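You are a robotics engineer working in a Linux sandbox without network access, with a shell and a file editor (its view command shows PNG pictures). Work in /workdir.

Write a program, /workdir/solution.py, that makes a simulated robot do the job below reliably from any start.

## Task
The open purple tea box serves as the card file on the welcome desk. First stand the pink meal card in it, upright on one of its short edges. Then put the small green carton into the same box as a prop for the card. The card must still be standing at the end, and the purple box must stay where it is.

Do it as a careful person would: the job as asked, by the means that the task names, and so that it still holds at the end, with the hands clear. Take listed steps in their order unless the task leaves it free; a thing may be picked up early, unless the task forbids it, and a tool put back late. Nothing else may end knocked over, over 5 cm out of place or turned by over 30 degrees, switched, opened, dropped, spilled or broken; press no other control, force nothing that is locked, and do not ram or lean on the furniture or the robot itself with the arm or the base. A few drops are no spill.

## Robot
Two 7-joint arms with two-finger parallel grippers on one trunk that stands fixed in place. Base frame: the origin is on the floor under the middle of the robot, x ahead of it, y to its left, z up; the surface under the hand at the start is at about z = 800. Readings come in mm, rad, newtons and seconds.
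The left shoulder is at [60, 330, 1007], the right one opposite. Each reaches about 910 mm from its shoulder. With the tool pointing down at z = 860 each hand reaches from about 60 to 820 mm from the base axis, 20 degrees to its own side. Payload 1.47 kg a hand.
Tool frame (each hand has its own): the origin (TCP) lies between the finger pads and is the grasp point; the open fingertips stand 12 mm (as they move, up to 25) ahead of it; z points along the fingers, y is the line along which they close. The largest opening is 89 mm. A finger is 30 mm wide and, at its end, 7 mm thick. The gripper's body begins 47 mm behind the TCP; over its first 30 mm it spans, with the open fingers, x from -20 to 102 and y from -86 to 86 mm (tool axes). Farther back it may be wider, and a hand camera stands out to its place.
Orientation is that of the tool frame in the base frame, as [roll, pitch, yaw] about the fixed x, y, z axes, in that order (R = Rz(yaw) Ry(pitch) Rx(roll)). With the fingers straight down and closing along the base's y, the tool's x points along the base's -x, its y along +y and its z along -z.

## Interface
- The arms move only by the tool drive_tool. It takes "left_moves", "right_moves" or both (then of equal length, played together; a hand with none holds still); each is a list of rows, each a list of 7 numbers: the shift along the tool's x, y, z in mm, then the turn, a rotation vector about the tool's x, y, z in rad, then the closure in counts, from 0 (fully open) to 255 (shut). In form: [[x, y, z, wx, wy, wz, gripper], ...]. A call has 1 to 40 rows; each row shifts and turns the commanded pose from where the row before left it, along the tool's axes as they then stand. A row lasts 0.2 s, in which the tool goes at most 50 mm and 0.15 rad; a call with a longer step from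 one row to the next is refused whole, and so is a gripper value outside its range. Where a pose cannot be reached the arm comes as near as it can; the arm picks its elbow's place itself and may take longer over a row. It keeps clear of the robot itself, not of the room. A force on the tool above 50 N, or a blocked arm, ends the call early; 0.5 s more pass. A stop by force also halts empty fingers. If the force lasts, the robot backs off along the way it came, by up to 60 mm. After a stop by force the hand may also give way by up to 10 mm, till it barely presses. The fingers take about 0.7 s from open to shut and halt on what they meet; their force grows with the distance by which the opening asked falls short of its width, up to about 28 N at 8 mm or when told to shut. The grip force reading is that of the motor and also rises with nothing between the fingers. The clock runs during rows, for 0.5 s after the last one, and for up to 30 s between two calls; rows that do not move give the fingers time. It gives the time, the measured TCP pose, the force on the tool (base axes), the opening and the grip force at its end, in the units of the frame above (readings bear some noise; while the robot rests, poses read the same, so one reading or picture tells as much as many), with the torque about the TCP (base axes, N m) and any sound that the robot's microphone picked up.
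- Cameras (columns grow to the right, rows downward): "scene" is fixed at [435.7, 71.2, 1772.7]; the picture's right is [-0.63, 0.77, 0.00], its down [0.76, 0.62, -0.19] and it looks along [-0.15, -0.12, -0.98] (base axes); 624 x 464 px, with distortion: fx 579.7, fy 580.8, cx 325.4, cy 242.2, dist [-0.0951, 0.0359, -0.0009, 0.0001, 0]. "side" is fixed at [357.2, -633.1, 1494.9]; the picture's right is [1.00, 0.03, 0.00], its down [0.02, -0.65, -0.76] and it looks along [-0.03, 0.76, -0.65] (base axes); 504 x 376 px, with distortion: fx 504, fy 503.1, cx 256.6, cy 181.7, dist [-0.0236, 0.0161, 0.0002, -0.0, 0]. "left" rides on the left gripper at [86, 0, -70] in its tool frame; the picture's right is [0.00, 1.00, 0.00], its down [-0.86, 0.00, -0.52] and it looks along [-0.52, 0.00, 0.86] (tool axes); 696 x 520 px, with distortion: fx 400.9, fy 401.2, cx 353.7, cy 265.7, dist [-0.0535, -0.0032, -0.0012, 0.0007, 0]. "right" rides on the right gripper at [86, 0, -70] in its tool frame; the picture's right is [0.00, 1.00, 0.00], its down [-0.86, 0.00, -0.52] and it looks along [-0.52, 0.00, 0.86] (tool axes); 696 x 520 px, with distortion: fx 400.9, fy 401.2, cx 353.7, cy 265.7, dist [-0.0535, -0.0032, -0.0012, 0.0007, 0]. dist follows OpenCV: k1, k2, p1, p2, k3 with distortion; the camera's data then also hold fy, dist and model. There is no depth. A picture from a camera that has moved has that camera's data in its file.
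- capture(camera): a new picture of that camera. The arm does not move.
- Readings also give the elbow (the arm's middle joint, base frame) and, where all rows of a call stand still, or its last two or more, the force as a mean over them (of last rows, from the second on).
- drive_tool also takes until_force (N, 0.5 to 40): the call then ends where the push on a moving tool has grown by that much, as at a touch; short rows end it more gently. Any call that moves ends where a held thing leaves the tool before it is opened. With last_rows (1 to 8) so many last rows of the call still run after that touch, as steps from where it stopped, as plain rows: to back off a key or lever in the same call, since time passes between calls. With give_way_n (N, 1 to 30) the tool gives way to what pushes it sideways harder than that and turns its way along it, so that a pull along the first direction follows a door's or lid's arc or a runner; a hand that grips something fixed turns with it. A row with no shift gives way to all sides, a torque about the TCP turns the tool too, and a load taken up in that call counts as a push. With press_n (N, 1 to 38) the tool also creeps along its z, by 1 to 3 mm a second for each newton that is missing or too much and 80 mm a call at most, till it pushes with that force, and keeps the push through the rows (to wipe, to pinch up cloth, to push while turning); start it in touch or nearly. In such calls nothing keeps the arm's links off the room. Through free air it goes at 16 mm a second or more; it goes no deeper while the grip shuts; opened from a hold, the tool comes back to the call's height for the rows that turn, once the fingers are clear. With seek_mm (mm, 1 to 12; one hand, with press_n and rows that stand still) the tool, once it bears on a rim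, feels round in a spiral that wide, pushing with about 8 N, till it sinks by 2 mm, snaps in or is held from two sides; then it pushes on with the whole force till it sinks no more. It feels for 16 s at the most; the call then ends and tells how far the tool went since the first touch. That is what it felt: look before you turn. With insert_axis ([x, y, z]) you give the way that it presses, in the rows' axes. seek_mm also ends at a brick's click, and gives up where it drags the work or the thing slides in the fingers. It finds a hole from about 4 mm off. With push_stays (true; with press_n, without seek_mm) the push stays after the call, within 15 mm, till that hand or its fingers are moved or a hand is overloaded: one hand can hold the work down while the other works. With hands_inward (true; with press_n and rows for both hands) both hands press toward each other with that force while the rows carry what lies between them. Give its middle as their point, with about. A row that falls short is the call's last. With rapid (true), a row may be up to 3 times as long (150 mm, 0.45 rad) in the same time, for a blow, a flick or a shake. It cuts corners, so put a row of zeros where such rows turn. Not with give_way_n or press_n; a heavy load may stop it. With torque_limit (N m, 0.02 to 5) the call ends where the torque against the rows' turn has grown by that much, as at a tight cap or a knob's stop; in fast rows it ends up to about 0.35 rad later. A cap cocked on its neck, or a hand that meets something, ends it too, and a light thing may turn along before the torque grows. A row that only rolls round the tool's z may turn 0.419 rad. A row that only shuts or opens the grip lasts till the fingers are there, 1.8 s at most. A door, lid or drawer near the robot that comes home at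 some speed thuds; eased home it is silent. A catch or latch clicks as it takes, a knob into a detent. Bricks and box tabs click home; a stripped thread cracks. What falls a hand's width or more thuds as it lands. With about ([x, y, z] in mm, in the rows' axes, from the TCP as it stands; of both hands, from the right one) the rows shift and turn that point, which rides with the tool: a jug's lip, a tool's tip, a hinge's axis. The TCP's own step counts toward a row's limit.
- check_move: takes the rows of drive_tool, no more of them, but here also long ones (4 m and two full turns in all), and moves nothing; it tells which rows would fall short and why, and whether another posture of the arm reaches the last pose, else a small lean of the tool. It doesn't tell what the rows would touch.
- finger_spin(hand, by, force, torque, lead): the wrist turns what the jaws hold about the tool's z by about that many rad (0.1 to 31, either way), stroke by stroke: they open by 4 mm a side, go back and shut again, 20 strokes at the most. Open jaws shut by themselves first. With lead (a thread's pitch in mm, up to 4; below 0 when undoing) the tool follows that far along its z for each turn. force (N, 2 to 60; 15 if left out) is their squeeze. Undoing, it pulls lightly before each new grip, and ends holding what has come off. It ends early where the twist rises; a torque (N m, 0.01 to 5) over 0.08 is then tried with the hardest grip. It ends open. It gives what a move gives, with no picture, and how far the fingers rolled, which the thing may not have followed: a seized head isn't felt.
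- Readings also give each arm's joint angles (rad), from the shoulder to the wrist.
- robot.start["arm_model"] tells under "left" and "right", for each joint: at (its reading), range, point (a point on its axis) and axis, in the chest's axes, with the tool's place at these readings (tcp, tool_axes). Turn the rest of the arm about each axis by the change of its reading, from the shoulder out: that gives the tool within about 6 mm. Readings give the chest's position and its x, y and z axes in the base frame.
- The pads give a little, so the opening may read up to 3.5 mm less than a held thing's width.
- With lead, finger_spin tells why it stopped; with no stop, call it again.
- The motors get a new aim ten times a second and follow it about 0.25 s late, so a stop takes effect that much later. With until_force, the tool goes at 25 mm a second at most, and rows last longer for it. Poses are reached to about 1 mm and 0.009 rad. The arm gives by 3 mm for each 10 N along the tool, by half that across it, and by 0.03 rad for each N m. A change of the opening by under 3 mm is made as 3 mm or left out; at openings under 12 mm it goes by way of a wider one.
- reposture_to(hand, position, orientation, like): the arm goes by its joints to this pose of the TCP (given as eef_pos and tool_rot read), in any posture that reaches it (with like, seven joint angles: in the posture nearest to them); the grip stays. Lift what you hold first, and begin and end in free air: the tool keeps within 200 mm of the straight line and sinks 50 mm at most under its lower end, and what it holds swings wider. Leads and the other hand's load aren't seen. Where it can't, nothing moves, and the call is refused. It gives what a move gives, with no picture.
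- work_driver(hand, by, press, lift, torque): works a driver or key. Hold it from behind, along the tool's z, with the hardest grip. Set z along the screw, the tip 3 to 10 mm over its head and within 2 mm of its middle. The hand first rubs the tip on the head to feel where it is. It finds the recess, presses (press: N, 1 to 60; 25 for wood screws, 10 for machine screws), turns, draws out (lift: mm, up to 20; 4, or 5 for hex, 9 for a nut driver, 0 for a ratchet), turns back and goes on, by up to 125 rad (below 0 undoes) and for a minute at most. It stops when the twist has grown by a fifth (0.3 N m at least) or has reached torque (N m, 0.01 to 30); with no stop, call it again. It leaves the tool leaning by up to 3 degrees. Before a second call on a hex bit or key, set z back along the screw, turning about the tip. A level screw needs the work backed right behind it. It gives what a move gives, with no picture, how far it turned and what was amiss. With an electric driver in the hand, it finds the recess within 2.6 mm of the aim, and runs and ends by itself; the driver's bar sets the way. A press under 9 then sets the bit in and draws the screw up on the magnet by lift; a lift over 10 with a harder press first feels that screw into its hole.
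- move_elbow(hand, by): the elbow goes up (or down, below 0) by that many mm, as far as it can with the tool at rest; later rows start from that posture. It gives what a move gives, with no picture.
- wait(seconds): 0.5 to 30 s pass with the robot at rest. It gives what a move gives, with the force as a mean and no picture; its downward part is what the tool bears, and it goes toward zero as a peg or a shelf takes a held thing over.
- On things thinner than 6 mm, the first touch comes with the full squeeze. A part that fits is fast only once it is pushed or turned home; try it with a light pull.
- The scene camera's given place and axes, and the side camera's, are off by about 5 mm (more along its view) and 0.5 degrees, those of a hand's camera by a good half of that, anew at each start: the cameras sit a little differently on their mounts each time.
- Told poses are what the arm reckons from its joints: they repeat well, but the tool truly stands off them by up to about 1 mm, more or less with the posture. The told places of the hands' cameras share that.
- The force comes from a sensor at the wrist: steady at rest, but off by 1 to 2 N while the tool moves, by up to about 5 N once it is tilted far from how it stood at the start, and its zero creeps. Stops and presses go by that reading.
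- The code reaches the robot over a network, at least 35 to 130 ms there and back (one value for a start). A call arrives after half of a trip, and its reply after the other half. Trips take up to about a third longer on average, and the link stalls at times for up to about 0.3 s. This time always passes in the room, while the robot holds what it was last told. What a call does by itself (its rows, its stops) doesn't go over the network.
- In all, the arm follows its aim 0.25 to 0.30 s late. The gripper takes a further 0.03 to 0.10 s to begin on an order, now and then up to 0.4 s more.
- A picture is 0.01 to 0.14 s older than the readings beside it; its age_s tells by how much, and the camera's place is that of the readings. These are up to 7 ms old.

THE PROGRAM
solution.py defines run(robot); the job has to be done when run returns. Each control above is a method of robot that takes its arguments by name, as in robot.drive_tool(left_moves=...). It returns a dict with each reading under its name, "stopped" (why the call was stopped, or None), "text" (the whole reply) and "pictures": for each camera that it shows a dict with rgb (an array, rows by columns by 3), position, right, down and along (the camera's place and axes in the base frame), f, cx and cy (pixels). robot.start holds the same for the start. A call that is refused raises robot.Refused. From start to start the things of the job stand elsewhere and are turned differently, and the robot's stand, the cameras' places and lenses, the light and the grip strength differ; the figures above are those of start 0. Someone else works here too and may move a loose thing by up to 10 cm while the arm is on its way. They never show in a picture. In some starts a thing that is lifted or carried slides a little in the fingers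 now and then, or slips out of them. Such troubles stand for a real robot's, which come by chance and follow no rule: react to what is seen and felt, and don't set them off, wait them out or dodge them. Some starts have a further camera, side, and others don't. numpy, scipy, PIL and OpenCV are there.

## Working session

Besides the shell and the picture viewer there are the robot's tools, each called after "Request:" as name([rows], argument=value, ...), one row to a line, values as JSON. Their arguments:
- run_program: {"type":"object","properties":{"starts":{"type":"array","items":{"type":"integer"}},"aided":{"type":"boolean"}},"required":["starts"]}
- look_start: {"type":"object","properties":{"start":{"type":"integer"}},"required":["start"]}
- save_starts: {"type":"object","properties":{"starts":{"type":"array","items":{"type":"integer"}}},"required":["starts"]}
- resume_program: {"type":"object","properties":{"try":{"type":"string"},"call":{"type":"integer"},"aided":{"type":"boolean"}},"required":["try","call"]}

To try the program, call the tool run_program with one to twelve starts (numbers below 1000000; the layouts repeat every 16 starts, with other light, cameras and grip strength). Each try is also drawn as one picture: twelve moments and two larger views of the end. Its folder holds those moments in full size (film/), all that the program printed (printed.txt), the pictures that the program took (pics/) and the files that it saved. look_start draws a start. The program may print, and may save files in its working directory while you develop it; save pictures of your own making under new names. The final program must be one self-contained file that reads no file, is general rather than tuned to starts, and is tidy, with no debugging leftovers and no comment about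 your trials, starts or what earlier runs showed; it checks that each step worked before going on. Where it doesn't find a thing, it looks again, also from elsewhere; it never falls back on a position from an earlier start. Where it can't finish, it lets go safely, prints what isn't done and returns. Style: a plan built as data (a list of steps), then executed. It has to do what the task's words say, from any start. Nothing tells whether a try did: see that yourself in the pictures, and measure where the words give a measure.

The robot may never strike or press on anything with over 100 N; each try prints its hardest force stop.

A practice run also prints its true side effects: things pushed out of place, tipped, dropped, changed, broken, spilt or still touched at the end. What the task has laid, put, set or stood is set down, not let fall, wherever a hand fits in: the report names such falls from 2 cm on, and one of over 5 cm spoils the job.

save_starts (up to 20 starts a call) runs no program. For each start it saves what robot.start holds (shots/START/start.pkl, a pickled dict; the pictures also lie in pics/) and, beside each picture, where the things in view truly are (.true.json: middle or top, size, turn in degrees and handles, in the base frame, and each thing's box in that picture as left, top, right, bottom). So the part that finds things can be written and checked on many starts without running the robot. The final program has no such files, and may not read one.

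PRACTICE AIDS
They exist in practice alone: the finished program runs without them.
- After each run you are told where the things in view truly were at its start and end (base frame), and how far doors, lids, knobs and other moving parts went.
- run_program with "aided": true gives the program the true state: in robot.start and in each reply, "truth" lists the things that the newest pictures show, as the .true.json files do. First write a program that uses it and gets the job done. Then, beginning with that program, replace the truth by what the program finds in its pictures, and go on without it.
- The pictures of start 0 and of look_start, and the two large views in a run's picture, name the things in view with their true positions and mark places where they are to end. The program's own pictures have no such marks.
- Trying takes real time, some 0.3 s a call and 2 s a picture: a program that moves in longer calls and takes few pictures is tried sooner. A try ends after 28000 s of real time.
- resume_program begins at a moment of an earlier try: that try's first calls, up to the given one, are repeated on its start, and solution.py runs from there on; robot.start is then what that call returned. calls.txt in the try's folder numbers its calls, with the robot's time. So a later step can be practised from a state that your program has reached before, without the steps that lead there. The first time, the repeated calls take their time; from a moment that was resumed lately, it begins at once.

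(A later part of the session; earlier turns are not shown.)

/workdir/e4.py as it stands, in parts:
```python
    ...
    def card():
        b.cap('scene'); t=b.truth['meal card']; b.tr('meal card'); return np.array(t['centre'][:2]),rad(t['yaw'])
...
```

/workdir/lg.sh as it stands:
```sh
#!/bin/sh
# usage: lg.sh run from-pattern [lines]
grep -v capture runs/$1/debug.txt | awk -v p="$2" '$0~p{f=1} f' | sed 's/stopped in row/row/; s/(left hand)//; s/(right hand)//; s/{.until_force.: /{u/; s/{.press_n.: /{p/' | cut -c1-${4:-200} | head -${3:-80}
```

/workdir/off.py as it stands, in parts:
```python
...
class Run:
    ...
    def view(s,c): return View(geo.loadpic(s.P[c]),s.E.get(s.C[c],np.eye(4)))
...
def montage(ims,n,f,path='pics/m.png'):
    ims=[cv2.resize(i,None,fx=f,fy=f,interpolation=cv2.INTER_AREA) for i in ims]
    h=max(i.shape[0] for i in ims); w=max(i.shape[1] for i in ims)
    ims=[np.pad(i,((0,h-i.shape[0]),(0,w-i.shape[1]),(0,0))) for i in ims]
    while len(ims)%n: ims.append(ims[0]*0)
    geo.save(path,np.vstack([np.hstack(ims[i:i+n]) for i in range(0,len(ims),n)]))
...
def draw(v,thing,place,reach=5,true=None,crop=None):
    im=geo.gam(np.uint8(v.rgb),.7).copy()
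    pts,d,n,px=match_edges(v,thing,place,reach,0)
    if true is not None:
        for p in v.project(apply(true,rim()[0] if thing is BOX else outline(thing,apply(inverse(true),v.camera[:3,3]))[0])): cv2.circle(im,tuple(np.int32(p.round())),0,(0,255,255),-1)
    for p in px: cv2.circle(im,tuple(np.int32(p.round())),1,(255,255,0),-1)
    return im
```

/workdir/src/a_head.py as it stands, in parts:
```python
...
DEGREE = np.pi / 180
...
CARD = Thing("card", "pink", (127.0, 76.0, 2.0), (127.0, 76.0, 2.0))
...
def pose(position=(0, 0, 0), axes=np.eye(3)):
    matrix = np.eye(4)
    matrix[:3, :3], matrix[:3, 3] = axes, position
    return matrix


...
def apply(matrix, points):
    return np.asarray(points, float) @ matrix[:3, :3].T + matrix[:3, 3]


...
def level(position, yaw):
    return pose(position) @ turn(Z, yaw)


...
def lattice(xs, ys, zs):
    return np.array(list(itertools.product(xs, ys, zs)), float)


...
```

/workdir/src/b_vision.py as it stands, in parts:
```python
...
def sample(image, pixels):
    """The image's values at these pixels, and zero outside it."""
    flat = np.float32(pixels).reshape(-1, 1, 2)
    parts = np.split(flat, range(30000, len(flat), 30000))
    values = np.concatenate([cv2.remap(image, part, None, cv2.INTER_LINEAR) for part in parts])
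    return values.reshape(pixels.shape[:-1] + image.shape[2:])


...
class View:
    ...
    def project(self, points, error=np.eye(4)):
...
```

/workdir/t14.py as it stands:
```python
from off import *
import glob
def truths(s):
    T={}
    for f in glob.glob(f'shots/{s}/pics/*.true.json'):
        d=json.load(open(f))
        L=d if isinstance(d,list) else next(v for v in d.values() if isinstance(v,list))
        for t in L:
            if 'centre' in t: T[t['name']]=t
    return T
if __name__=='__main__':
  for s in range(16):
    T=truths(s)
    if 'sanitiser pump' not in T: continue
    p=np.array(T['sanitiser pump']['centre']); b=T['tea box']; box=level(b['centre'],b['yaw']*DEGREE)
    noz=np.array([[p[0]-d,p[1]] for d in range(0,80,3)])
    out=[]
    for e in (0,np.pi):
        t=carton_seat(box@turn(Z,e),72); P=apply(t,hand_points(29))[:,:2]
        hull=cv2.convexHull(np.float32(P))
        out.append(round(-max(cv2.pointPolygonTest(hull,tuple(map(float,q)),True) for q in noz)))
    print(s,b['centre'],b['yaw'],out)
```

Request:
run_program(starts=[64,65,66,67,68,69,70,71,72,73,74,75])

```text
start 64: the program ran to its end; ended at 305 s after 243 calls; force stops 0; side effects: none; picture: runs/045_start64/film.png
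truly, at the start (base frame, mm): meal card middle [316.0, 28.0, 801.0], turned -72.0 degrees; tea box top [531.0, 0.0, 803.0], turned 35.0 degrees; stock cube box middle [459.0, -173.0, 836.0], turned -44.0 degrees; tea box middle [531.0, 0.0, 839.0], turned 35.0 degrees; ticket tray middle [312.0, -380.0, 810.0], turned -90.0 degrees; rubber stamp middle [492.0, 180.0, 839.0], turned -90.0 degrees; meal ticket printer print button middle [628.0, -405.0, 888.0], slid to -0.0 (shut 0.0, open 4.0); guest counter count button middle [690.0, -178.0, 863.0], slid to -0.0 (shut 0.0, open 4.0); sanitiser pump middle [714.0, 40.0, 964.0], slid to -0.0 (shut 0.0, open 13.0); guest counter reset button middle [690.0, -136.0, 863.0], slid to -0.0 (shut 0.0, open 4.0); meal ticket printer lid middle [716.0, -380.0, 892.0], turned to -0.0 degrees (shut 0.0, open 100.0); coin middle [370.0, 350.0, 805.0], turned 90.0 degrees
truly, at the end (base frame, mm): meal card middle [529.0, 31.0, 866.0], turned -55.0 degrees; stock cube box middle [515.0, -6.0, 839.0], turned 35.0 degrees; tea box middle [530.0, 2.0, 839.0], turned 35.0 degrees; coin middle [370.0, 450.0, 805.0], turned 90.0 degrees; ticket tray middle [312.0, -380.0, 810.0], turned -90.0 degrees; coin middle [370.0, 400.0, 805.0], turned 90.0 degrees; coin dish middle [370.0, 400.0, 804.0], turned -90.0 degrees; coin middle [370.0, 350.0, 805.0], turned 90.0 degrees; meal ticket printer print button middle [628.0, -405.0, 888.0], slid to -0.0 (shut 0.0, open 4.0)
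truly, parts that move: meal ticket printer print button slides from 0 (shut) to 4 (open) mm: -0 at the start, -0 to -0 on the way, -0 at the end; guest counter count button slides from 0 (shut) to 4 (open) mm: -0 at the start, -0 to -0 on the way, -0 at the end; sanitiser pump slides from 0 (shut) to 13 (open) mm: -0 at the start, -0 to -0 on the way, -0 at the end; guest counter reset button slides from 0 (shut) to 4 (open) mm: -0 at the start, -0 to -0 on the way, -0 at the end; meal ticket printer lid turns from 0 (shut) to 100 (open) degrees: -0 at the start, -0 to -0 on the way, -0 at the end; top welcome desk drawer slides from 0 (shut) to 468 (open) mm: 0 at the start, 0 to 0 on the way, 0 at the end; right welcome desk door turns from 0 (shut) to 108 (open) degrees: 0 at the start, 0 to 0 on the way, 0 at the end
check the card: the card leaves no room for the carton
The card stands in the box, and the carton props it.

start 65: the program ran to its end; ended at 277 s after 208 calls; force stops 0; side effects: none; picture: runs/045_start65/film.png
truly, at the start (base frame, mm): meal card middle [336.0, 91.0, 801.0], turned -178.0 degrees; tea box top [595.0, 54.0, 803.0], turned 179.0 degrees; stock cube box middle [385.0, -20.0, 836.0], turned 110.0 degrees; tea box middle [595.0, 54.0, 839.0], turned 179.0 degrees; ticket tray middle [350.0, -246.0, 810.0], turned -90.0 degrees; coin middle [370.0, 350.0, 805.0], turned 90.0 degrees; rubber stamp middle [530.0, 314.0, 839.0], turned -90.0 degrees; coin middle [370.0, 400.0, 805.0], turned 90.0 degrees; coin dish middle [370.0, 400.0, 804.0], turned -90.0 degrees; sanitiser pump middle [714.0, 40.0, 964.0], slid to -0.0 (shut 0.0, open 13.0); guest counter reset button middle [690.0, -136.0, 863.0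], slid to -0.0 (shut 0.0, open 4.0); guest counter count button middle [690.0, -178.0, 863.0], slid to -0.0 (shut 0.0, open 4.0); coin middle [370.0, 450.0, 805.0], turned 90.0 degrees
truly, at the end (base frame, mm): meal card middle [616.0, 79.0, 866.0], turned 89.0 degrees; tea box top [595.0, 54.0, 803.0], turned 179.0 degrees; stock cube box middle [581.0, 57.0, 839.0], turned 179.0 degrees; tea box middle [595.0, 54.0, 839.0], turned 179.0 degrees; coin middle [370.0, 450.0, 805.0], turned 90.0 degrees; coin middle [370.0, 400.0, 805.0], turned 90.0 degrees; coin dish middle [370.0, 400.0, 804.0], turned -90.0 degrees; coin middle [370.0, 350.0, 805.0], turned 90.0 degrees; ticket tray middle [350.0, -246.0, 810.0], turned -90.0 degrees; rubber stamp middle [530.0, 314.0, 839.0], turned -90.0 degrees; meal ticket printer print button middle [628.0, -405.0, 888.0], slid to -0.0 (shut 0.0, open 4.0)
truly, parts that move: sanitiser pump slides from 0 (shut) to 13 (open) mm: -0 at the start, -0 to -0 on the way, -0 at the end; guest counter reset button slides from 0 (shut) to 4 (open) mm: -0 at the start, -0 to -0 on the way, -0 at the end; guest counter count button slides from 0 (shut) to 4 (open) mm: -0 at the start, -0 to -0 on the way, -0 at the end; meal ticket printer print button slides from 0 (shut) to 4 (open) mm: -0 at the start, -0 to -0 on the way, -0 at the end; top welcome desk drawer slides from 0 (shut) to 468 (open) mm: 0 at the start, 0 to 0 on the way, 0 at the end; middle welcome desk drawer slides from 0 (shut) to 468 (open) mm: 0 at the start, 0 to 0 on the way, 0 at the end; meal ticket printer lid turns from 0 (shut) to 100 (open) degrees: -0 at the start, -0 to -0 on the way, -0 at the end
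The card stands in the box, and the carton props it.

start 66: the program ran to its end; ended at 434 s after 346 calls; force stops 0; side effects: none; picture: runs/045_start66/film.png
truly, at the start (base frame, mm): meal card middle [404.0, 126.0, 801.0], turned -84.0 degrees; tea box top [527.0, 102.0, 803.0], turned -72.0 degrees; stock cube box middle [458.0, -122.0, 836.0], turned 18.0 degrees; tea box middle [527.0, 102.0, 839.0], turned -72.0 degrees; ticket tray middle [350.0, -249.0, 810.0], turned -90.0 degrees; guest counter reset button middle [690.0, -86.0, 863.0], slid to -0.0 (shut 0.0, open 4.0); guest counter count button middle [690.0, -128.0, 863.0], slid to -0.0 (shut 0.0, open 4.0); sanitiser pump middle [714.0, 90.0, 964.0], slid to -0.0 (shut 0.0, open 13.0); meal ticket printer print button middle [628.0, -355.0, 888.0], slid to -0.0 (shut 0.0, open 4.0); rubber stamp middle [530.0, 311.0, 839.0], turned -90.0 degrees; coin middle [370.0, 400.0, 805.0], turned 90.0 degrees
truly, at the end (base frame, mm): meal card middle [508.0, 80.0, 866.0], turned -162.0 degrees; stock cube box middle [518.0, 118.0, 839.0], turned 108.0 degrees; tea box middle [527.0, 102.0, 839.0], turned -72.0 degrees; coin middle [370.0, 450.0, 805.0], turned 90.0 degrees; coin middle [370.0, 500.0, 805.0], turned 90.0 degrees; coin dish middle [370.0, 450.0, 804.0], turned -90.0 degrees; coin middle [370.0, 400.0, 805.0], turned 90.0 degrees; ticket tray middle [350.0, -249.0, 810.0], turned -90.0 degrees; rubber stamp middle [530.0, 311.0, 839.0], turned -90.0 degrees; meal ticket printer print button middle [628.0, -355.0, 888.0], slid to -0.0 (shut 0.0, open 4.0)
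truly, parts that move: guest counter reset button slides from 0 (shut) to 4 (open) mm: -0 at the start, -0 to -0 on the way, -0 at the end; guest counter count button slides from 0 (shut) to 4 (open) mm: -0 at the start, -0 to -0 on the way, -0 at the end; sanitiser pump slides from 0 (shut) to 13 (open) mm: -0 at the start, -0 to -0 on the way, -0 at the end; meal ticket printer print button slides from 0 (shut) to 4 (open) mm: -0 at the start, -0 to -0 on the way, -0 at the end; top welcome desk drawer slides from 0 (shut) to 468 (open) mm: 0 at the start, 0 to 0 on the way, 0 at the end; meal ticket printer lid turns from 0 (shut) to 100 (open) degrees: -0 at the start, -0 to -0 on the way, -0 at the end
put the carton in the box: the right hand cannot get to [ 510.  142. 1032.]
pick up the carton: the carton has slipped out of the left hand
pick up the carton: the carton has slipped out of the left hand
pick up the carton: the carton has slipped out of the left hand
The card stands in the box, and the carton props it.

start 67: the program ran to its end; ended at 273 s after 207 calls; force stops 0; side effects: none; picture: runs/045_start67/film.png
truly, at the start (base frame, mm): meal card middle [376.0, 58.0, 801.0], turned 26.0 degrees; stock cube box middle [494.0, -159.0, 836.0], turned 36.0 degrees; tea box middle [562.0, 28.0, 839.0], turned -94.0 degrees; rubber stamp middle [580.0, 251.0, 839.0], turned -90.0 degrees; ticket tray middle [400.0, -309.0, 810.0], turned -90.0 degrees; sanitiser pump middle [764.0, 140.0, 964.0], slid to -0.0 (shut 0.0, open 13.0); coin middle [420.0, 450.0, 805.0], turned 90.0 degrees
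truly, at the end (base frame, mm): meal card middle [536.0, 11.0, 866.0], turned -4.0 degrees; stock cube box middle [562.0, 43.0, 839.0], turned -94.0 degrees; tea box middle [562.0, 28.0, 839.0], turned -94.0 degrees; coin middle [420.0, 450.0, 805.0], turned 90.0 degrees; coin middle [420.0, 500.0, 805.0], turned 90.0 degrees; coin dish middle [420.0, 500.0, 804.0], turned -90.0 degrees; coin middle [420.0, 550.0, 805.0], turned 90.0 degrees; ticket tray middle [400.0, -309.0, 810.0], turned -90.0 degrees
truly, parts that move: sanitiser pump slides from 0 (shut) to 13 (open) mm: -0 at the start, -0 to -0 on the way, -0 at the end; guest counter reset button slides from 0 (shut) to 4 (open) mm: -0 at the start, -0 to -0 on the way, -0 at the end; guest counter count button slides from 0 (shut) to 4 (open) mm: -0 at the start, -0 to -0 on the way, -0 at the end; top welcome desk drawer slides from 0 (shut) to 468 (open) mm: 0 at the start, 0 to 0 on the way, 0 at the end; meal ticket printer print button slides from 0 (shut) to 4 (open) mm: -0 at the start, -0 to -0 on the way, -0 at the end; meal ticket printer lid turns from 0 (shut) to 100 (open) degrees: -0 at the start, -0 to -0 on the way, -0 at the end
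The card stands in the box, and the carton props it.

start 68: the program ran to its end; ended at 267 s after 205 calls; force stops 0; side effects: none; picture: runs/045_start68/film.png
truly, at the start (base frame, mm): meal card middle [392.0, 149.0, 801.0], turned 118.0 degrees; tea box top [540.0, 130.0, 803.0], turned 112.0 degrees; stock cube box middle [521.0, -123.0, 836.0], turned -23.0 degrees; tea box middle [540.0, 130.0, 839.0], turned 112.0 degrees; coin middle [420.0, 400.0, 805.0], turned 90.0 degrees; ticket tray middle [400.0, -277.0, 810.0], turned -90.0 degrees; rubber stamp middle [580.0, 283.0, 839.0], turned -90.0 degrees; coin middle [420.0, 450.0, 805.0], turned 90.0 degrees; coin dish middle [420.0, 450.0, 804.0], turned -90.0 degrees
truly, at the end (base frame, mm): meal card middle [509.0, 138.0, 866.0], turned -159.0 degrees; stock cube box middle [543.0, 116.0, 839.0], turned 111.0 degrees; tea box middle [539.0, 129.0, 839.0], turned 111.0 degrees; coin middle [420.0, 450.0, 805.0], turned 90.0 degrees; coin middle [420.0, 500.0, 805.0], turned 90.0 degrees; coin dish middle [420.0, 450.0, 804.0], turned -90.0 degrees; coin middle [420.0, 400.0, 805.0], turned 90.0 degrees; ticket tray middle [400.0, -277.0, 810.0], turned -90.0 degrees; rubber stamp middle [580.0, 283.0, 839.0], turned -90.0 degrees
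truly, parts that move: sanitiser pump slides from 0 (shut) to 13 (open) mm: -0 at the start, -0 to -0 on the way, -0 at the end; top welcome desk drawer slides from 0 (shut) to 468 (open) mm: 0 at the start, 0 to 0 on the way, 0 at the end; guest counter reset button slides from 0 (shut) to 4 (open) mm: -0 at the start, -0 to -0 on the way, -0 at the end; guest counter count button slides from 0 (shut) to 4 (open) mm: -0 at the start, -0 to -0 on the way, -0 at the end; meal ticket printer print button slides from 0 (shut) to 4 (open) mm: -0 at the start, -0 to -0 on the way, -0 at the end; meal ticket printer lid turns from 0 (shut) to 100 (open) degrees: -0 at the start, -0 to -0 on the way, -0 at the end
The card stands in the box, and the carton props it.

start 69: the program ran to its end; ended at 266 s after 210 calls; force stops 0; side effects: none; picture: runs/045_start69/film.png
truly, at the start (base frame, mm): meal card middle [380.0, 171.0, 801.0], turned 7.0 degrees; tea box top [574.0, 107.0, 803.0], turned 70.0 degrees; stock cube box middle [439.0, -19.0, 836.0], turned -80.0 degrees; tea box middle [574.0, 107.0, 839.0], turned 70.0 degrees; ticket tray middle [350.0, -200.0, 810.0], turned -90.0 degrees; guest counter count button middle [690.0, -128.0, 863.0], slid to -0.0 (shut 0.0, open 4.0); guest counter reset button middle [690.0, -86.0, 863.0], slid to -0.0 (shut 0.0, open 4.0); coin middle [370.0, 400.0, 805.0], turned 90.0 degrees; rubber stamp middle [530.0, 360.0, 839.0], turned -90.0 degrees; meal ticket printer print button middle [628.0, -355.0, 888.0], slid to -0.0 (shut 0.0, open 4.0); sanitiser pump middle [714.0, 90.0, 964.0], slid to -0.0 (shut 0.0, open 13.0); coin middle [370.0, 450.0, 805.0], turned 90.0 degrees; coin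 dish middle [370.0, 450.0, 804.0], turned -90.0 degrees
truly, at the end (base frame, mm): meal card middle [544.0, 95.0, 866.0], turned -20.0 degrees; stock cube box middle [576.0, 121.0, 839.0], turned 70.0 degrees; tea box middle [574.0, 107.0, 839.0], turned 70.0 degrees; coin middle [370.0, 450.0, 805.0], turned 90.0 degrees; coin middle [370.0, 500.0, 805.0], turned 90.0 degrees; coin dish middle [370.0, 450.0, 804.0], turned -90.0 degrees; coin middle [370.0, 400.0, 805.0], turned 90.0 degrees; rubber stamp middle [530.0, 360.0, 839.0], turned -90.0 degrees; ticket tray middle [350.0, -200.0, 810.0], turned -90.0 degrees; meal ticket printer print button middle [628.0, -355.0, 888.0], slid to -0.0 (shut 0.0, open 4.0)
truly, parts that move: guest counter count button slides from 0 (shut) to 4 (open) mm: -0 at the start, -0 to -0 on the way, -0 at the end; guest counter reset button slides from 0 (shut) to 4 (open) mm: -0 at the start, -0 to -0 on the way, -0 at the end; meal ticket printer print button slides from 0 (shut) to 4 (open) mm: -0 at the start, -0 to -0 on the way, -0 at the end; sanitiser pump slides from 0 (shut) to 13 (open) mm: -0 at the start, -0 to -0 on the way, -0 at the end; top welcome desk drawer slides from 0 (shut) to 468 (open) mm: 0 at the start, 0 to 0 on the way, 0 at the end; meal ticket printer lid turns from 0 (shut) to 100 (open) degrees: -0 at the start, -0 to -0 on the way, -0 at the end
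check the result: the card no longer stands upright
check the card: the card does not stand in the box
bring the card within grasp: the carton is in the box before the card
bring the card within grasp: the carton is in the box before the card
bring the card within grasp: the carton is in the box before the card
bring the card within grasp: the carton is in the box before the card
bring the card within grasp: the carton is in the box before the card
bring the card within grasp: the carton is in the box before the card
bring the card within grasp: the carton is in the box before the card
bring the card within grasp: the carton is in the box before the card
Not done: bring the card within grasp; pick up the card; stand the card in the box; check the card; pick up the carton; put the carton in the box; check the result; take the hands away

start 70: the program ran to its end; ended at 267 s after 207 calls; force stops 0; side effects: none; picture: runs/045_start70/film.png
truly, at the start (base frame, mm): meal card middle [392.0, 227.0, 801.0], turned 174.0 degrees; tea box top [526.0, 120.0, 803.0], turned -98.0 degrees; stock cube box middle [446.0, -45.0, 836.0], turned -83.0 degrees; tea box middle [526.0, 120.0, 839.0], turned -98.0 degrees; coin middle [420.0, 450.0, 805.0], turned 90.0 degrees; rubber stamp middle [580.0, 241.0, 839.0], turned -90.0 degrees; coin middle [420.0, 500.0, 805.0], turned 90.0 degrees; coin dish middle [420.0, 500.0, 804.0], turned -90.0 degrees; coin middle [420.0, 550.0, 805.0], turned 90.0 degrees; ticket tray middle [400.0, -319.0, 810.0], turned -90.0 degrees; sanitiser pump middle [764.0, 140.0, 964.0], slid to -0.0 (shut 0.0, open 13.0)
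truly, at the end (base frame, mm): meal card middle [504.0, 143.0, 866.0], turned 172.0 degrees; stock cube box middle [521.0, 105.0, 839.0], turned 82.0 degrees; tea box middle [526.0, 120.0, 839.0], turned -98.0 degrees; coin middle [420.0, 450.0, 805.0], turned 90.0 degrees; coin dish middle [420.0, 500.0, 804.0], turned -90.0 degrees; ticket tray middle [400.0, -319.0, 810.0], turned -90.0 degrees
truly, parts that move: sanitiser pump slides from 0 (shut) to 13 (open) mm: -0 at the start, -0 to -0 on the way, -0 at the end; top welcome desk drawer slides from 0 (shut) to 468 (open) mm: 0 at the start, 0 to 0 on the way, 0 at the end; guest counter reset button slides from 0 (shut) to 4 (open) mm: -0 at the start, -0 to -0 on the way, -0 at the end; guest counter count button slides from 0 (shut) to 4 (open) mm: -0 at the start, -0 to -0 on the way, -0 at the end; meal ticket printer print button slides from 0 (shut) to 4 (open) mm: -0 at the start, -0 to -0 on the way, -0 at the end; meal ticket printer lid turns from 0 (shut) to 100 (open) degrees: -0 at the start, -0 to -0 on the way, -0 at the end
The card stands in the box, and the carton props it.

start 71: the program ran to its end; ended at 245 s after 200 calls; force stops 0; side effects: none; picture: runs/045_start71/film.png
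truly, at the start (base frame, mm): meal card middle [293.0, 99.0, 801.0], turned -86.0 degrees; tea box top [525.0, 68.0, 803.0], turned 127.0 degrees; stock cube box middle [437.0, -53.0, 836.0], turned -21.0 degrees; tea box middle [525.0, 68.0, 839.0], turned 127.0 degrees; rubber stamp middle [530.0, 211.0, 839.0], turned -90.0 degrees; coin middle [370.0, 300.0, 805.0], turned 90.0 degrees; coin middle [370.0, 350.0, 805.0], turned 90.0 degrees; coin dish middle [370.0, 350.0, 804.0], turned -90.0 degrees; ticket tray middle [350.0, -349.0, 810.0], turned -90.0 degrees; coin middle [370.0, 400.0, 805.0], turned 90.0 degrees; sanitiser pump middle [714.0, -10.0, 964.0], slid to -0.0 (shut 0.0, open 13.0); guest counter reset button middle [690.0, -186.0, 863.0], slid to -0.0 (shut 0.0, open 4.0); guest counter count button middle [690.0, -228.0, 863.0], slid to -0.0 (shut 0.0, open 4.0)
truly, at the end (base frame, mm): meal card middle [493.0, 68.0, 866.0], turned -143.0 degrees; stock cube box middle [529.0, 57.0, 839.0], turned -53.0 degrees; tea box middle [524.0, 68.0, 839.0], turned 127.0 degrees; coin middle [370.0, 400.0, 805.0], turned 90.0 degrees; ticket tray middle [350.0, -349.0, 810.0], turned -90.0 degrees; coin middle [370.0, 350.0, 805.0], turned 90.0 degrees; coin dish middle [370.0, 350.0, 804.0], turned -90.0 degrees; coin middle [370.0, 300.0, 805.0], turned 90.0 degrees; meal ticket printer print button middle [628.0, -455.0, 888.0], slid to -0.0 (shut 0.0, open 4.0)
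truly, parts that move: sanitiser pump slides from 0 (shut) to 13 (open) mm: -0 at the start, -0 to -0 on the way, -0 at the end; guest counter reset button slides from 0 (shut) to 4 (open) mm: -0 at the start, -0 to -0 on the way, -0 at the end; guest counter count button slides from 0 (shut) to 4 (open) mm: -0 at the start, -0 to -0 on the way, -0 at the end; meal ticket printer print button slides from 0 (shut) to 4 (open) mm: -0 at the start, -0 to -0 on the way, -0 at the end; top welcome desk drawer slides from 0 (shut) to 468 (open) mm: 0 at the start, 0 to 0 on the way, 0 at the end
The card stands in the box, and the carton props it.

start 72: the program ran to its end; ended at 263 s after 208 calls; force stops 0; side effects: none; picture: runs/045_start72/film.png
truly, at the start (base frame, mm): meal card middle [287.0, 40.0, 801.0], turned 98.0 degrees; tea box top [429.0, 12.0, 803.0], turned -22.0 degrees; stock cube box middle [319.0, -116.0, 836.0], turned 33.0 degrees; tea box middle [429.0, 12.0, 839.0], turned -22.0 degrees; ticket tray middle [350.0, -283.0, 810.0], turned -90.0 degrees; meal ticket printer print button middle [628.0, -355.0, 888.0], slid to -0.0 (shut 0.0, open 4.0); rubber stamp middle [530.0, 277.0, 839.0], turned -90.0 degrees; sanitiser pump middle [714.0, 90.0, 964.0], slid to -0.0 (shut 0.0, open 13.0); guest counter count button middle [690.0, -128.0, 863.0], slid to -0.0 (shut 0.0, open 4.0); guest counter reset button middle [690.0, -86.0, 863.0], slid to -0.0 (shut 0.0, open 4.0)
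truly, at the end (base frame, mm): meal card middle [454.0, 29.0, 866.0], turned -113.0 degrees; tea box top [429.0, 12.0, 803.0], turned -22.0 degrees; stock cube box middle [418.0, 22.0, 839.0], turned 157.0 degrees; tea box middle [429.0, 12.0, 839.0], turned -22.0 degrees; coin middle [370.0, 450.0, 805.0], turned 90.0 degrees; coin middle [370.0, 500.0, 805.0], turned 90.0 degrees; coin dish middle [370.0, 450.0, 804.0], turned -90.0 degrees; coin middle [370.0, 400.0, 805.0], turned 90.0 degrees; ticket tray middle [350.0, -283.0, 810.0], turned -90.0 degrees; meal ticket printer print button middle [628.0, -355.0, 888.0], slid to -0.0 (shut 0.0, open 4.0); rubber stamp middle [530.0, 277.0, 839.0], turned -90.0 degrees
truly, parts that move: meal ticket printer print button slides from 0 (shut) to 4 (open) mm: -0 at the start, -0 to -0 on the way, -0 at the end; sanitiser pump slides from 0 (shut) to 13 (open) mm: -0 at the start, -0 to -0 on the way, -0 at the end; guest counter count button slides from 0 (shut) to 4 (open) mm: -0 at the start, -0 to -0 on the way, -0 at the end; guest counter reset button slides from 0 (shut) to 4 (open) mm: -0 at the start, -0 to -0 on the way, -0 at the end; top welcome desk drawer slides from 0 (shut) to 468 (open) mm: 0 at the start, 0 to 0 on the way, 0 at the end; meal ticket printer lid turns from 0 (shut) to 100 (open) degrees: -0 at the start, -0 to -0 on the way, -0 at the end
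The card stands in the box, and the carton props it.

start 73: the program ran to its end; ended at 273 s after 209 calls; force stops 0; side effects: none; picture: runs/045_start73/film.png
truly, at the start (base frame, mm): meal card middle [294.0, 116.0, 801.0], turned 101.0 degrees; tea box top [576.0, -28.0, 803.0], turned 112.0 degrees; stock cube box middle [387.0, -142.0, 836.0], turned -173.0 degrees; tea box middle [576.0, -28.0, 839.0], turned 112.0 degrees; rubber stamp middle [530.0, 160.0, 839.0], turned -90.0 degrees; sanitiser pump middle [714.0, 90.0, 964.0], slid to -0.0 (shut 0.0, open 13.0); ticket tray middle [350.0, -400.0, 810.0], turned -90.0 degrees
truly, at the end (base frame, mm): meal card middle [560.0, -55.0, 866.0], turned -158.0 degrees; tea box top [576.0, -28.0, 803.0], turned 112.0 degrees; stock cube box middle [568.0, -16.0, 839.0], turned -67.0 degrees; tea box middle [576.0, -28.0, 839.0], turned 112.0 degrees; coin middle [370.0, 450.0, 805.0], turned 90.0 degrees; coin middle [370.0, 500.0, 805.0], turned 90.0 degrees; coin dish middle [370.0, 450.0, 804.0], turned -90.0 degrees; ticket tray middle [350.0, -400.0, 810.0], turned -90.0 degrees; coin middle [370.0, 400.0, 805.0], turned 90.0 degrees; meal ticket printer print button middle [628.0, -355.0, 888.0], slid to -0.0 (shut 0.0, open 4.0)
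truly, parts that move: sanitiser pump slides from 0 (shut) to 13 (open) mm: -0 at the start, -0 to -0 on the way, -0 at the end; meal ticket printer print button slides from 0 (shut) to 4 (open) mm: -0 at the start, -0 to -0 on the way, -0 at the end; top welcome desk drawer slides from 0 (shut) to 468 (open) mm: 0 at the start, 0 to 0 on the way, 0 at the end; guest counter reset button slides from 0 (shut) to 4 (open) mm: -0 at the start, -0 to -0 on the way, -0 at the end; guest counter count button slides from 0 (shut) to 4 (open) mm: -0 at the start, -0 to -0 on the way, -0 at the end; meal ticket printer lid turns from 0 (shut) to 100 (open) degrees: -0 at the start, -0 to -0 on the way, -0 at the end; middle welcome desk drawer slides from 0 (shut) to 468 (open) mm: 0 at the start, 0 to 0 on the way, 0 at the end
The card stands in the box, and the carton props it.

start 74: the program ran to its end; ended at 252 s after 207 calls; force stops 0; side effects: none; picture: runs/045_start74/film.png
truly, at the start (base frame, mm): meal card middle [353.0, -3.0, 801.0], turned -134.0 degrees; stock cube box middle [441.0, -191.0, 836.0], turned -75.0 degrees; tea box middle [533.0, -140.0, 839.0], turned -82.0 degrees; rubber stamp middle [580.0, 97.0, 839.0], turned -90.0 degrees; sanitiser pump middle [764.0, 40.0, 964.0], slid to -0.0 (shut 0.0, open 13.0); ticket tray middle [400.0, -463.0, 810.0], turned -90.0 degrees; sanitiser bottle middle [780.0, 40.0, 869.0], turned -90.0 degrees; guest counter reset button middle [740.0, -136.0, 863.0], slid to -0.0 (shut 0.0, open 4.0); meal ticket printer print button middle [678.0, -405.0, 888.0], slid to -0.0 (shut 0.0, open 4.0); guest counter count button middle [740.0, -178.0, 863.0], slid to -0.0 (shut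 0.0, open 4.0); coin middle [420.0, 350.0, 805.0], turned 90.0 degrees
truly, at the end (base frame, mm): meal card middle [511.0, -161.0, 866.0], turned -172.0 degrees; tea box top [533.0, -140.0, 803.0], turned -82.0 degrees; stock cube box middle [529.0, -125.0, 839.0], turned -82.0 degrees; tea box middle [533.0, -140.0, 839.0], turned -82.0 degrees; ticket tray middle [400.0, -463.0, 810.0], turned -90.0 degrees; coin middle [420.0, 450.0, 805.0], turned 90.0 degrees; coin middle [420.0, 400.0, 805.0], turned 90.0 degrees; coin dish middle [420.0, 400.0, 804.0], turned -90.0 degrees; coin middle [420.0, 350.0, 805.0], turned 90.0 degrees; meal ticket printer print button middle [678.0, -405.0, 888.0], slid to -0.0 (shut 0.0, open 4.0)
truly, parts that move: sanitiser pump slides from 0 (shut) to 13 (open) mm: -0 at the start, -0 to -0 on the way, -0 at the end; guest counter reset button slides from 0 (shut) to 4 (open) mm: -0 at the start, -0 to -0 on the way, -0 at the end; meal ticket printer print button slides from 0 (shut) to 4 (open) mm: -0 at the start, -0 to -0 on the way, -0 at the end; guest counter count button slides from 0 (shut) to 4 (open) mm: -0 at the start, -0 to -0 on the way, -0 at the end; top welcome desk drawer slides from 0 (shut) to 468 (open) mm: 0 at the start, 0 to 0 on the way, 0 at the end; meal ticket printer lid turns from 0 (shut) to 100 (open) degrees: -0 at the start, -0 to -0 on the way, -0 at the end
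The card stands in the box, and the carton props it.

start 75: the program ran to its end; ended at 247 s after 184 calls; force stops 0; side effects: none; picture: runs/045_start75/film.png
truly, at the start (base frame, mm): meal card middle [370.0, 223.0, 801.0], turned -152.0 degrees; tea box top [606.0, 31.0, 803.0], turned -104.0 degrees; stock cube box middle [493.0, -21.0, 836.0], turned 71.0 degrees; tea box middle [606.0, 31.0, 839.0], turned -104.0 degrees; ticket tray middle [400.0, -265.0, 810.0], turned -90.0 degrees; meal ticket printer print button middle [678.0, -355.0, 888.0], slid to -0.0 (shut 0.0, open 4.0); coin middle [420.0, 400.0, 805.0], turned 90.0 degrees; guest counter count button middle [740.0, -128.0, 863.0], slid to -0.0 (shut 0.0, open 4.0); guest counter reset button middle [740.0, -86.0, 863.0], slid to -0.0 (shut 0.0, open 4.0); rubber stamp middle [580.0, 295.0, 839.0], turned -90.0 degrees
truly, at the end (base frame, mm): meal card middle [578.0, 20.0, 866.0], turned 166.0 degrees; stock cube box middle [608.0, 46.0, 839.0], turned -104.0 degrees; tea box middle [606.0, 31.0, 839.0], turned -104.0 degrees; coin middle [420.0, 450.0, 805.0], turned 90.0 degrees; coin middle [420.0, 500.0, 805.0], turned 90.0 degrees; coin dish middle [420.0, 450.0, 804.0], turned -90.0 degrees; coin middle [420.0, 400.0, 805.0], turned 90.0 degrees; ticket tray middle [400.0, -265.0, 810.0], turned -90.0 degrees; rubber stamp middle [580.0, 295.0, 839.0], turned -90.0 degrees
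truly, parts that move: meal ticket printer print button slides from 0 (shut) to 4 (open) mm: -0 at the start, -0 to -0 on the way, -0 at the end; guest counter count button slides from 0 (shut) to 4 (open) mm: -0 at the start, -0 to -0 on the way, -0 at the end; guest counter reset button slides from 0 (shut) to 4 (open) mm: -0 at the start, -0 to -0 on the way, -0 at the end; top welcome desk drawer slides from 0 (shut) to 468 (open) mm: 0 at the start, 0 to 0 on the way, 0 at the end; sanitiser pump slides from 0 (shut) to 13 (open) mm: -0 at the start, -0 to -0 on the way, -0 at the end; meal ticket printer lid turns from 0 (shut) to 100 (open) degrees: -0 at the start, -0 to -0 on the way, -0 at the end
The card stands in the box, and the carton props it.
```

```bash
cd /workdir && python sm.py 045; ./lg.sh 045_start69 "STEP check the card" 60 170
```

```text
045_start64 (316,28,-72) [r 39mm 38d c1.3] (324,-7,-34) [r 111mm 0d c1.7] (265,-96,-36) cslip 1.8 
   insp 12,17,7 
   TROUBLE the card leaves no room for the carton 
   insp 12,20,6 cslip 1.0 
   insp 15,19,6 take_carton left 0  slip 1.3,2.2 slip 1.2,2.1 
   insp 16,18,7 in
045_start65 (336,91,2) [r 60mm 32d c2.4] (329,146,35) [l 65mm 0d c1.4] (266,147,35) cslip 0.0 
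   insp -20,-18,-6 take_carton right 0 slip -0.0,-0.1 slip 0.8,0.1 
   insp -20,-19,-6 in
045_start66 (404,126,-83) [r 123mm -63d c2.8] (324,216,29) [l 63mm 0d c1.4] (266,200,29) cslip -2.0 
   insp 15,-20,-6 take_carton right 1 
   TROUBLE the right hand cannot get to [ 510.  142. 1032.] 
   insp 15,-19,-6 <229 stopped in row 6 (left hand): the held thing left the tool> 
   TROUBLE the carton has slipped out of the left hand 
   insp 15,-19,-6 <261 stopped in row 5 (left hand): the held thing left the tool> 
   TROUBLE the carton has slipped out of the left hand 
   insp 15,-20,-6 <293 stopped in row 10 (left hand): the held thing left the tool> 
   TROUBLE the carton has slipped out of the left hand 
   insp 15,-20,-6 take_carton left 1  slip -0.0,-0.1 slip 0.0,-0.2 
   insp 15,-19,-6 in
045_start67 (376,58,26) [l 22mm 8d c1.1] (376,78,35) [l 67mm 0d c1.4] (314,100,35) cslip 0.5 
   insp 19,-16,-8 take_carton left 1  slip -0.1,-0.0 slip 0.1,-0.1 
   insp 19,-15,-8 in
045_start68 (392,149,-62) [l 106mm 96d c1.7] (372,49,36) [l 77mm 0d c1.5] (315,95,37) cslip 0.5 
   insp 19,17,7 take_carton right 1 slip 0.0,-0.1 slip -0.0,-0.1 
   insp 19,18,7 in
045_start69 (380,171,7) [l 56mm 28d c1.4] (332,188,35) [l 70mm 0d c1.5] (265,198,36) cslip -0.5 
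   insp -22,16,7 take_carton left 1  slip 0.4,0.1 slip 0.4,-0.0 
   insp None in 
   TROUBLE the card no longer stands upright 
   insp None in 
   TROUBLE the card does not stand in the box 
   TROUBLE the carton is in the box before the card 
   TROUBLE the carton is in the box before the card 
   TROUBLE the carton is in the box before the card 
   TROUBLE the carton is in the box before the card 
   TROUBLE the carton is in the box before the card 
   TROUBLE the carton is in the box before the card 
   TROUBLE the carton is in the box before the card 
   TROUBLE the carton is in the box before the card
045_start70 (392,228,-6) [l 46mm 40d c1.3] (377,190,33) [l 65mm 0d c1.4] (314,198,33) cslip -0.5 
   insp -20,-17,-7 take_carton right 0 slip 2.7,7.7 slip 3.6,7.8 
   insp -20,-18,-7 in
045_start71 (292,99,-86) [l 61mm -60d c1.4] (317,151,35) [l 55mm 0d c1.4] (262,149,35) cslip -0.5 
   insp 20,17,7 take_carton left 0  slip -0.3,0.0 slip -0.1,-0.0 
   insp 20,17,7 in
045_start72 (288,41,-82) [r 116mm -64d c3.7] (314,151,31) [l 50mm 0d c1.3] (266,150,31) cslip -2.2 
   insp 17,18,6 take_carton right 0 slip -0.3,-0.1 slip -0.5,-0.0 
   insp 16,18,5 in
045_start73 (294,116,-79) [l 109mm 113d c1.7] (336,217,41) [l 74mm 0d c1.5] (264,200,41) cslip -0.5 
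   insp -18,20,5 take_carton right 1 slip -0.0,-0.1 slip 0.1,-0.2 
   insp -19,19,6 in
045_start74 (353,-3,46) [l 26mm -13d c1.2] (373,8,33) [l 110mm 0d c1.7] (315,94,35) cslip -0.5 
   insp 17,-18,-8 take_carton right 0 slip 0.2,-0.1 slip 0.2,0.0 
   insp 17,-17,-8 in
045_start75 (370,223,28) [l 61mm 0d c1.4] (316,200,28) cslip -5.0 
   insp 17,-16,-7 take_carton left 1  slip 0.7,0.1 slip 0.2,-0.0 
   insp 17,-17,-7 in
STEP check the card call 150 real 685
    152 l 2  t 185.6 [533.0, 99.6, 1005.0] w 20.1 F [0.6, 0.0, -0.4] el 1294 
    154 l 17  t 189.6 [611.8, 54.8, 1039.4] w 88.4 F [0.4, 0.0, -0.1] el 1225 
    157 l 15  t 193.4 [511.4, 89.5, 1039.3] w 88.4 F [0.1, 0.0, -0.3] el 1286 
      fit box [573.9 107.9 839. ] [ 0.   0.  70.3] [[120.0, 78.0, 0.0], [147.0, 78.0, 0.0]] True
  confirm box [573.9 107.9 839. ] [ 0.   0.  70.3]  (0.0s)
      fit card [543.8  95.9 865. ] [179.9 -82.9 160.2] [[42.0, 54.0, 0.0], [84.0, 69.0, 0.0]] True
      fit card [543.8  96.  865. ] [179.8 -82.9 160.2] [[42.0, 54.0, 0.0], [84.0, 69.0, 0.0]] True
      fit card [543.6  96.  865. ] [180.  -83.1 160. ] [[42.0, 54.0, 0.0], [84.0, 69.0, 0.0]] True
  inspect_box foot [-21.5  16.4 -37. ] lean [0.  7.1] inside False  carton  (30.5s)
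STEP pick up the carton call 158 real 716
    160 l 4  t 196.1 [427.4, -26.3, 1024.6] w 88.4 F [0.6, 0.0, 0.0] el 1285 
    163 l 13  t 200.3 [448.9, -28.6, 1023.7] w 88.4 F [0.7, 0.3, -0.2] el 1282 
  locate carton [438.9 -18.9 836. ] [  0.   0. 102.]  (23.8s)
    166 l 3  t 202.9 [444.9, -47.7, 1004.3] w 40.0 F [0.6, 0.5, 0.0] el 1274 
    168 l 2 {u10} t 206.4 [444.9, -48.0, 934.3] w 40.0 F [0.7, -0.2, 0.1] el 1266 
      fit carton [439.1 -18.7 836. ] [  0.    0.  100.9] [[114.0, 30.0, 123.0], [84.0, 18.0, 63.0], [144.0, 12.0, 90.0]] True
  confirm carton [439.1 -18.7 836. ] [  0.    0.  100.9]  (0.1s)
    171 l 2 {u10} t 208.2 [444.5, -47.4, 908.7] w 40.0 F [0.4, 0.6, 0.4] el 1262 
    172 l 6 {u2} t 210.1 [445.0, -47.2, 884.3] w 40.0 F [0.8, 0.3, 0.4] el 1256 
    173 l 2  t 211.3 [444.9, -47.3, 884.4] w 26.9 F [0.8, 0.5, 0.3] el 1257 
    174 l 2  t 212.3 [444.9, -47.3, 884.4] w 24.0 F [0.9, 0.5, 0.0] el 1257 
    175 l 2  t 213.5 [444.9, -47.2, 884.5] w 23.1 F [0.8, 0.2, 0.3] el 1257 
    178 l 10  t 216.3 [444.3, -47.9, 1033.0] w 23.1 F [0.8, 0.1, -0.8] el 1276 
  take_carton left 1 (54.7s)
STEP put the carton in the box call 178 real 795
    180 l 21  t 221.2 [584.6, 144.9, 1032.3] w 23.1 F [0.4, 0.5, -0.8] el 1273 
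      fit box [574.3 108.4 839. ] [ 0.   0.  70.3] [[138.0, 33.0, 0.0]] True
  confirm box [574.3 108.4 839. ] [ 0.   0.  70.3]  (0.0s)
  slip [0.3 0.  0.4] [0.  0.1 0. ]  (0.9s)
    183 l 5 {u10} t 225.0 [584.8, 145.6, 979.8] w 23.1 F [0.8, 0.2, -0.5] el 1272 
      fit box [574.4 107.4 839. ] [ 0.   0.  70.3] [[150.0, 42.0, 0.0]] True
  confirm box [574.4 107.4 839. ] [ 0.   0.  70.3]  (0.0s)
  slip [0.3 0.  0.4] [ 0. -0.  0.]  (0.9s)
    186 l 1 {u10} t 226.9 [583.9, 145.4, 971.9] w 23.1 F [0.7, 0.3, -0.7] el 1271 
    187 l 20 {u2} t 231.6 [585.4, 144.9, 896.1] w 23.1 F [0.8, 0.0, -1.2] el 1260 
    188 l 2  t 232.8 [585.5, 144.8, 896.2] w 28.7 F [0.6, 0.1, -0.3] el 1260 
    190 l 7  t 234.8 [586.0, 144.9, 946.1] w 28.7 F [0.7, 0.1, 0.0] el 1268 
STEP check the result call 190 real 881
    192 l 3  t 236.1 [586.2, 144.8, 1004.6] w 28.7 F [0.8, 0.3, -0.3] el 1272 
    194 l 17  t 240.2 [611.9, 54.1, 1039.6] w 88.7 F [0.3, 0.2, -0.1] el 1219 
    197 l 15  t 244.0 [511.8, 90.7, 1039.0] w 88.7 F [0.7, 0.8, -0.4] el 1275 
      fit box [574.1 107.7 839. ] [ 0.   0.  70.4] [[147.0, 78.0, 0.0], [150.0, 78.0, 0.0]] True
  confirm box [574.1 107.7 839. ] [ 0.   0.  70.4]  (0.0s)
      fit card [544.5  95.6 865.5] [-179.5  -81.8  159.2] [[3.0, 3.0, 0.0], [81.0, 66.0, 0.0]] False
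      fit card [545.2  95.6 865. ] [-179.9  -81.5  159.8] [[3.0, 15.0, 0.0], [81.0, 66.0, 0.0]] False
      fit card [544.5  95.6 865.6] [-179.7  -81.8  159.4] [[3.0, 0.0, 0.0], [81.0, 66.0, 0.0]] False
  inspect_box None inside True  carton  (27.5s)
TROUBLE the card no longer stands upright
    200 l 12  t 248.4 [300.1, 468.9, 1119.5] w 88.7 F [0.9, 0.2, 0.1] el 1173 
    201 reposture_to {'hand': 'left', 'position': [300.0, 470.0, 1120.0], 'like': [0.5039092040491899, -0.873754318264868, -0.5610820263100361, 2.140562158827565, -0.4294
STEP check the card call 201 real 937
    203 l 14  t 257.2 [613.9, 56.0, 1039.5] w 88.7 F [0.5, 0.4, 0.5] el 1231 
    204 l 1  t 258.0 [611.7, 54.5, 1039.2] w 88.7 F [1.1, 0.3, 0.0] el 1232 
    207 l 15  t 262.0 [510.5, 90.6, 1039.3] w 88.7 F [0.5, 0.6, 0.1] el 1293 
      fit box [573.8 107.9 839. ] [ 0.   0.  70.3] [[150.0, 78.0, 0.0], [150.0, 78.0, 0.0]] True
  confirm box [573.8 107.9 839. ] [ 0.   0.  70.3]  (0.0s)
      fit card [544.7  95.9 864.8] [179.6 -81.8 160.2] [[9.0, 24.0, 0.0], [81.0, 63.0, 0.0]] False
      fit card [544.4  96.  865. ] [-179.9  -82.   159.6] [[9.0, 24.0, 0.0], [81.0, 63.0, 0.0]] False
      fit card [544.5  96.  865. ] [179.9 -82.  159.8] [[9.0, 24.0, 0.0], [81.0, 63.0, 0.0]] False
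```

```bash
cd /workdir && cat > t28.py <<'E'
from t15 import *
R=Run('045_start69'); ims=[]
box=level((574.1,107.7,839),70.4*DEGREE); card=pose((543.8,95.9,865),Rotation.from_euler('xyz',[179.9,-82.9,160.2],degrees=True).as_matrix())
for k in (155,195,198):
    v=R.view(k); q=v.project(card[:3,3]+(0,0,30))
    f=lambda im:cv2.resize(cv2.getRectSubPix(im,(240,200),tuple(map(float,q))),(480,400))
    ims.append(f(draw(v,CARD,card,7))); 
for k in (155,195,198):
    v=R.view(k); q=v.project(card[:3,3]+(0,0,30)); ims.append(f(np.dstack([v.colours['pink']*255]*3)))
    p=v.project(apply(card,lattice((30,45,58),(-25,0,25),[0]))); c=sample(v.rgb,p); l=np.log(c+6)
    print(k,c.round().tolist()); print(np.round(l[:,0]-l[:,1],2).tolist(),np.round(l[:,2]-l[:,1],2).tolist(),np.round(l.mean(1),2).tolist())
montage(ims,3,1)
E
python t28.py
```

```text
155 [[134.0, 62.0, 59.0], [137.0, 61.0, 60.0], [103.0, 43.0, 41.0], [139.0, 66.0, 64.0], [136.0, 62.0, 59.0], [58.0, 15.0, 14.0], [159.0, 63.0, 60.0], [155.0, 63.0, 58.0], [156.0, 62.0, 58.0]]
[0.7200000286102295, 0.75, 0.800000011920929, 0.699999988079071, 0.7400000095367432, 1.1299999952316284, 0.8700000047683716, 0.8500000238418579, 0.8700000047683716] [-0.03999999910593033, -0.029999999329447746, -0.03999999910593033, -0.029999999329447746, -0.03999999910593033, -0.05000000074505806, -0.05000000074505806, -0.07999999821186066, -0.05999999865889549] [4.449999809265137, 4.449999809265137, 4.139999866485596, 4.5, 4.449999809265137, 3.380000114440918, 4.510000228881836, 4.489999771118164, 4.489999771118164]
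195 [[119.0, 55.0, 51.0], [116.0, 52.0, 50.0], [72.0, 25.0, 24.0], [126.0, 60.0, 56.0], [124.0, 57.0, 54.0], [43.0, 8.0, 7.0], [145.0, 55.0, 52.0], [143.0, 55.0, 52.0], [146.0, 59.0, 55.0]]
[0.7099999785423279, 0.7400000095367432, 0.9100000262260437, 0.699999988079071, 0.7300000190734863, 1.2699999809265137, 0.9100000262260437, 0.8999999761581421, 0.8500000238418579] [-0.07000000029802322, -0.03999999910593033, -0.05999999865889549, -0.05999999865889549, -0.03999999910593033, -0.09000000357627869, -0.05000000074505806, -0.03999999910593033, -0.07000000029802322] [4.329999923706055, 4.300000190734863, 3.7300000190734863, 4.400000095367432, 4.369999885559082, 3.0199999809265137, 4.389999866485596, 4.389999866485596, 4.440000057220459]
198 [[206.0, 93.0, 93.0], [206.0, 93.0, 94.0], [205.0, 91.0, 95.0], [209.0, 96.0, 95.0], [207.0, 94.0, 93.0], [206.0, 93.0, 96.0], [208.0, 94.0, 94.0], [208.0, 94.0, 95.0], [206.0, 94.0, 97.0]]
[0.7599999904632568, 0.7599999904632568, 0.7699999809265137, 0.75, 0.7599999904632568, 0.7599999904632568, 0.7599999904632568, 0.7599999904632568, 0.7599999904632568] [-0.0, 0.009999999776482582, 0.029999999329447746, -0.009999999776482582, -0.009999999776482582, 0.019999999552965164, 0.0, 0.009999999776482582, 0.029999999329447746] [4.849999904632568, 4.849999904632568, 4.849999904632568, 4.869999885559082, 4.849999904632568, 4.860000133514404, 4.860000133514404, 4.860000133514404, 4.860000133514404]
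```

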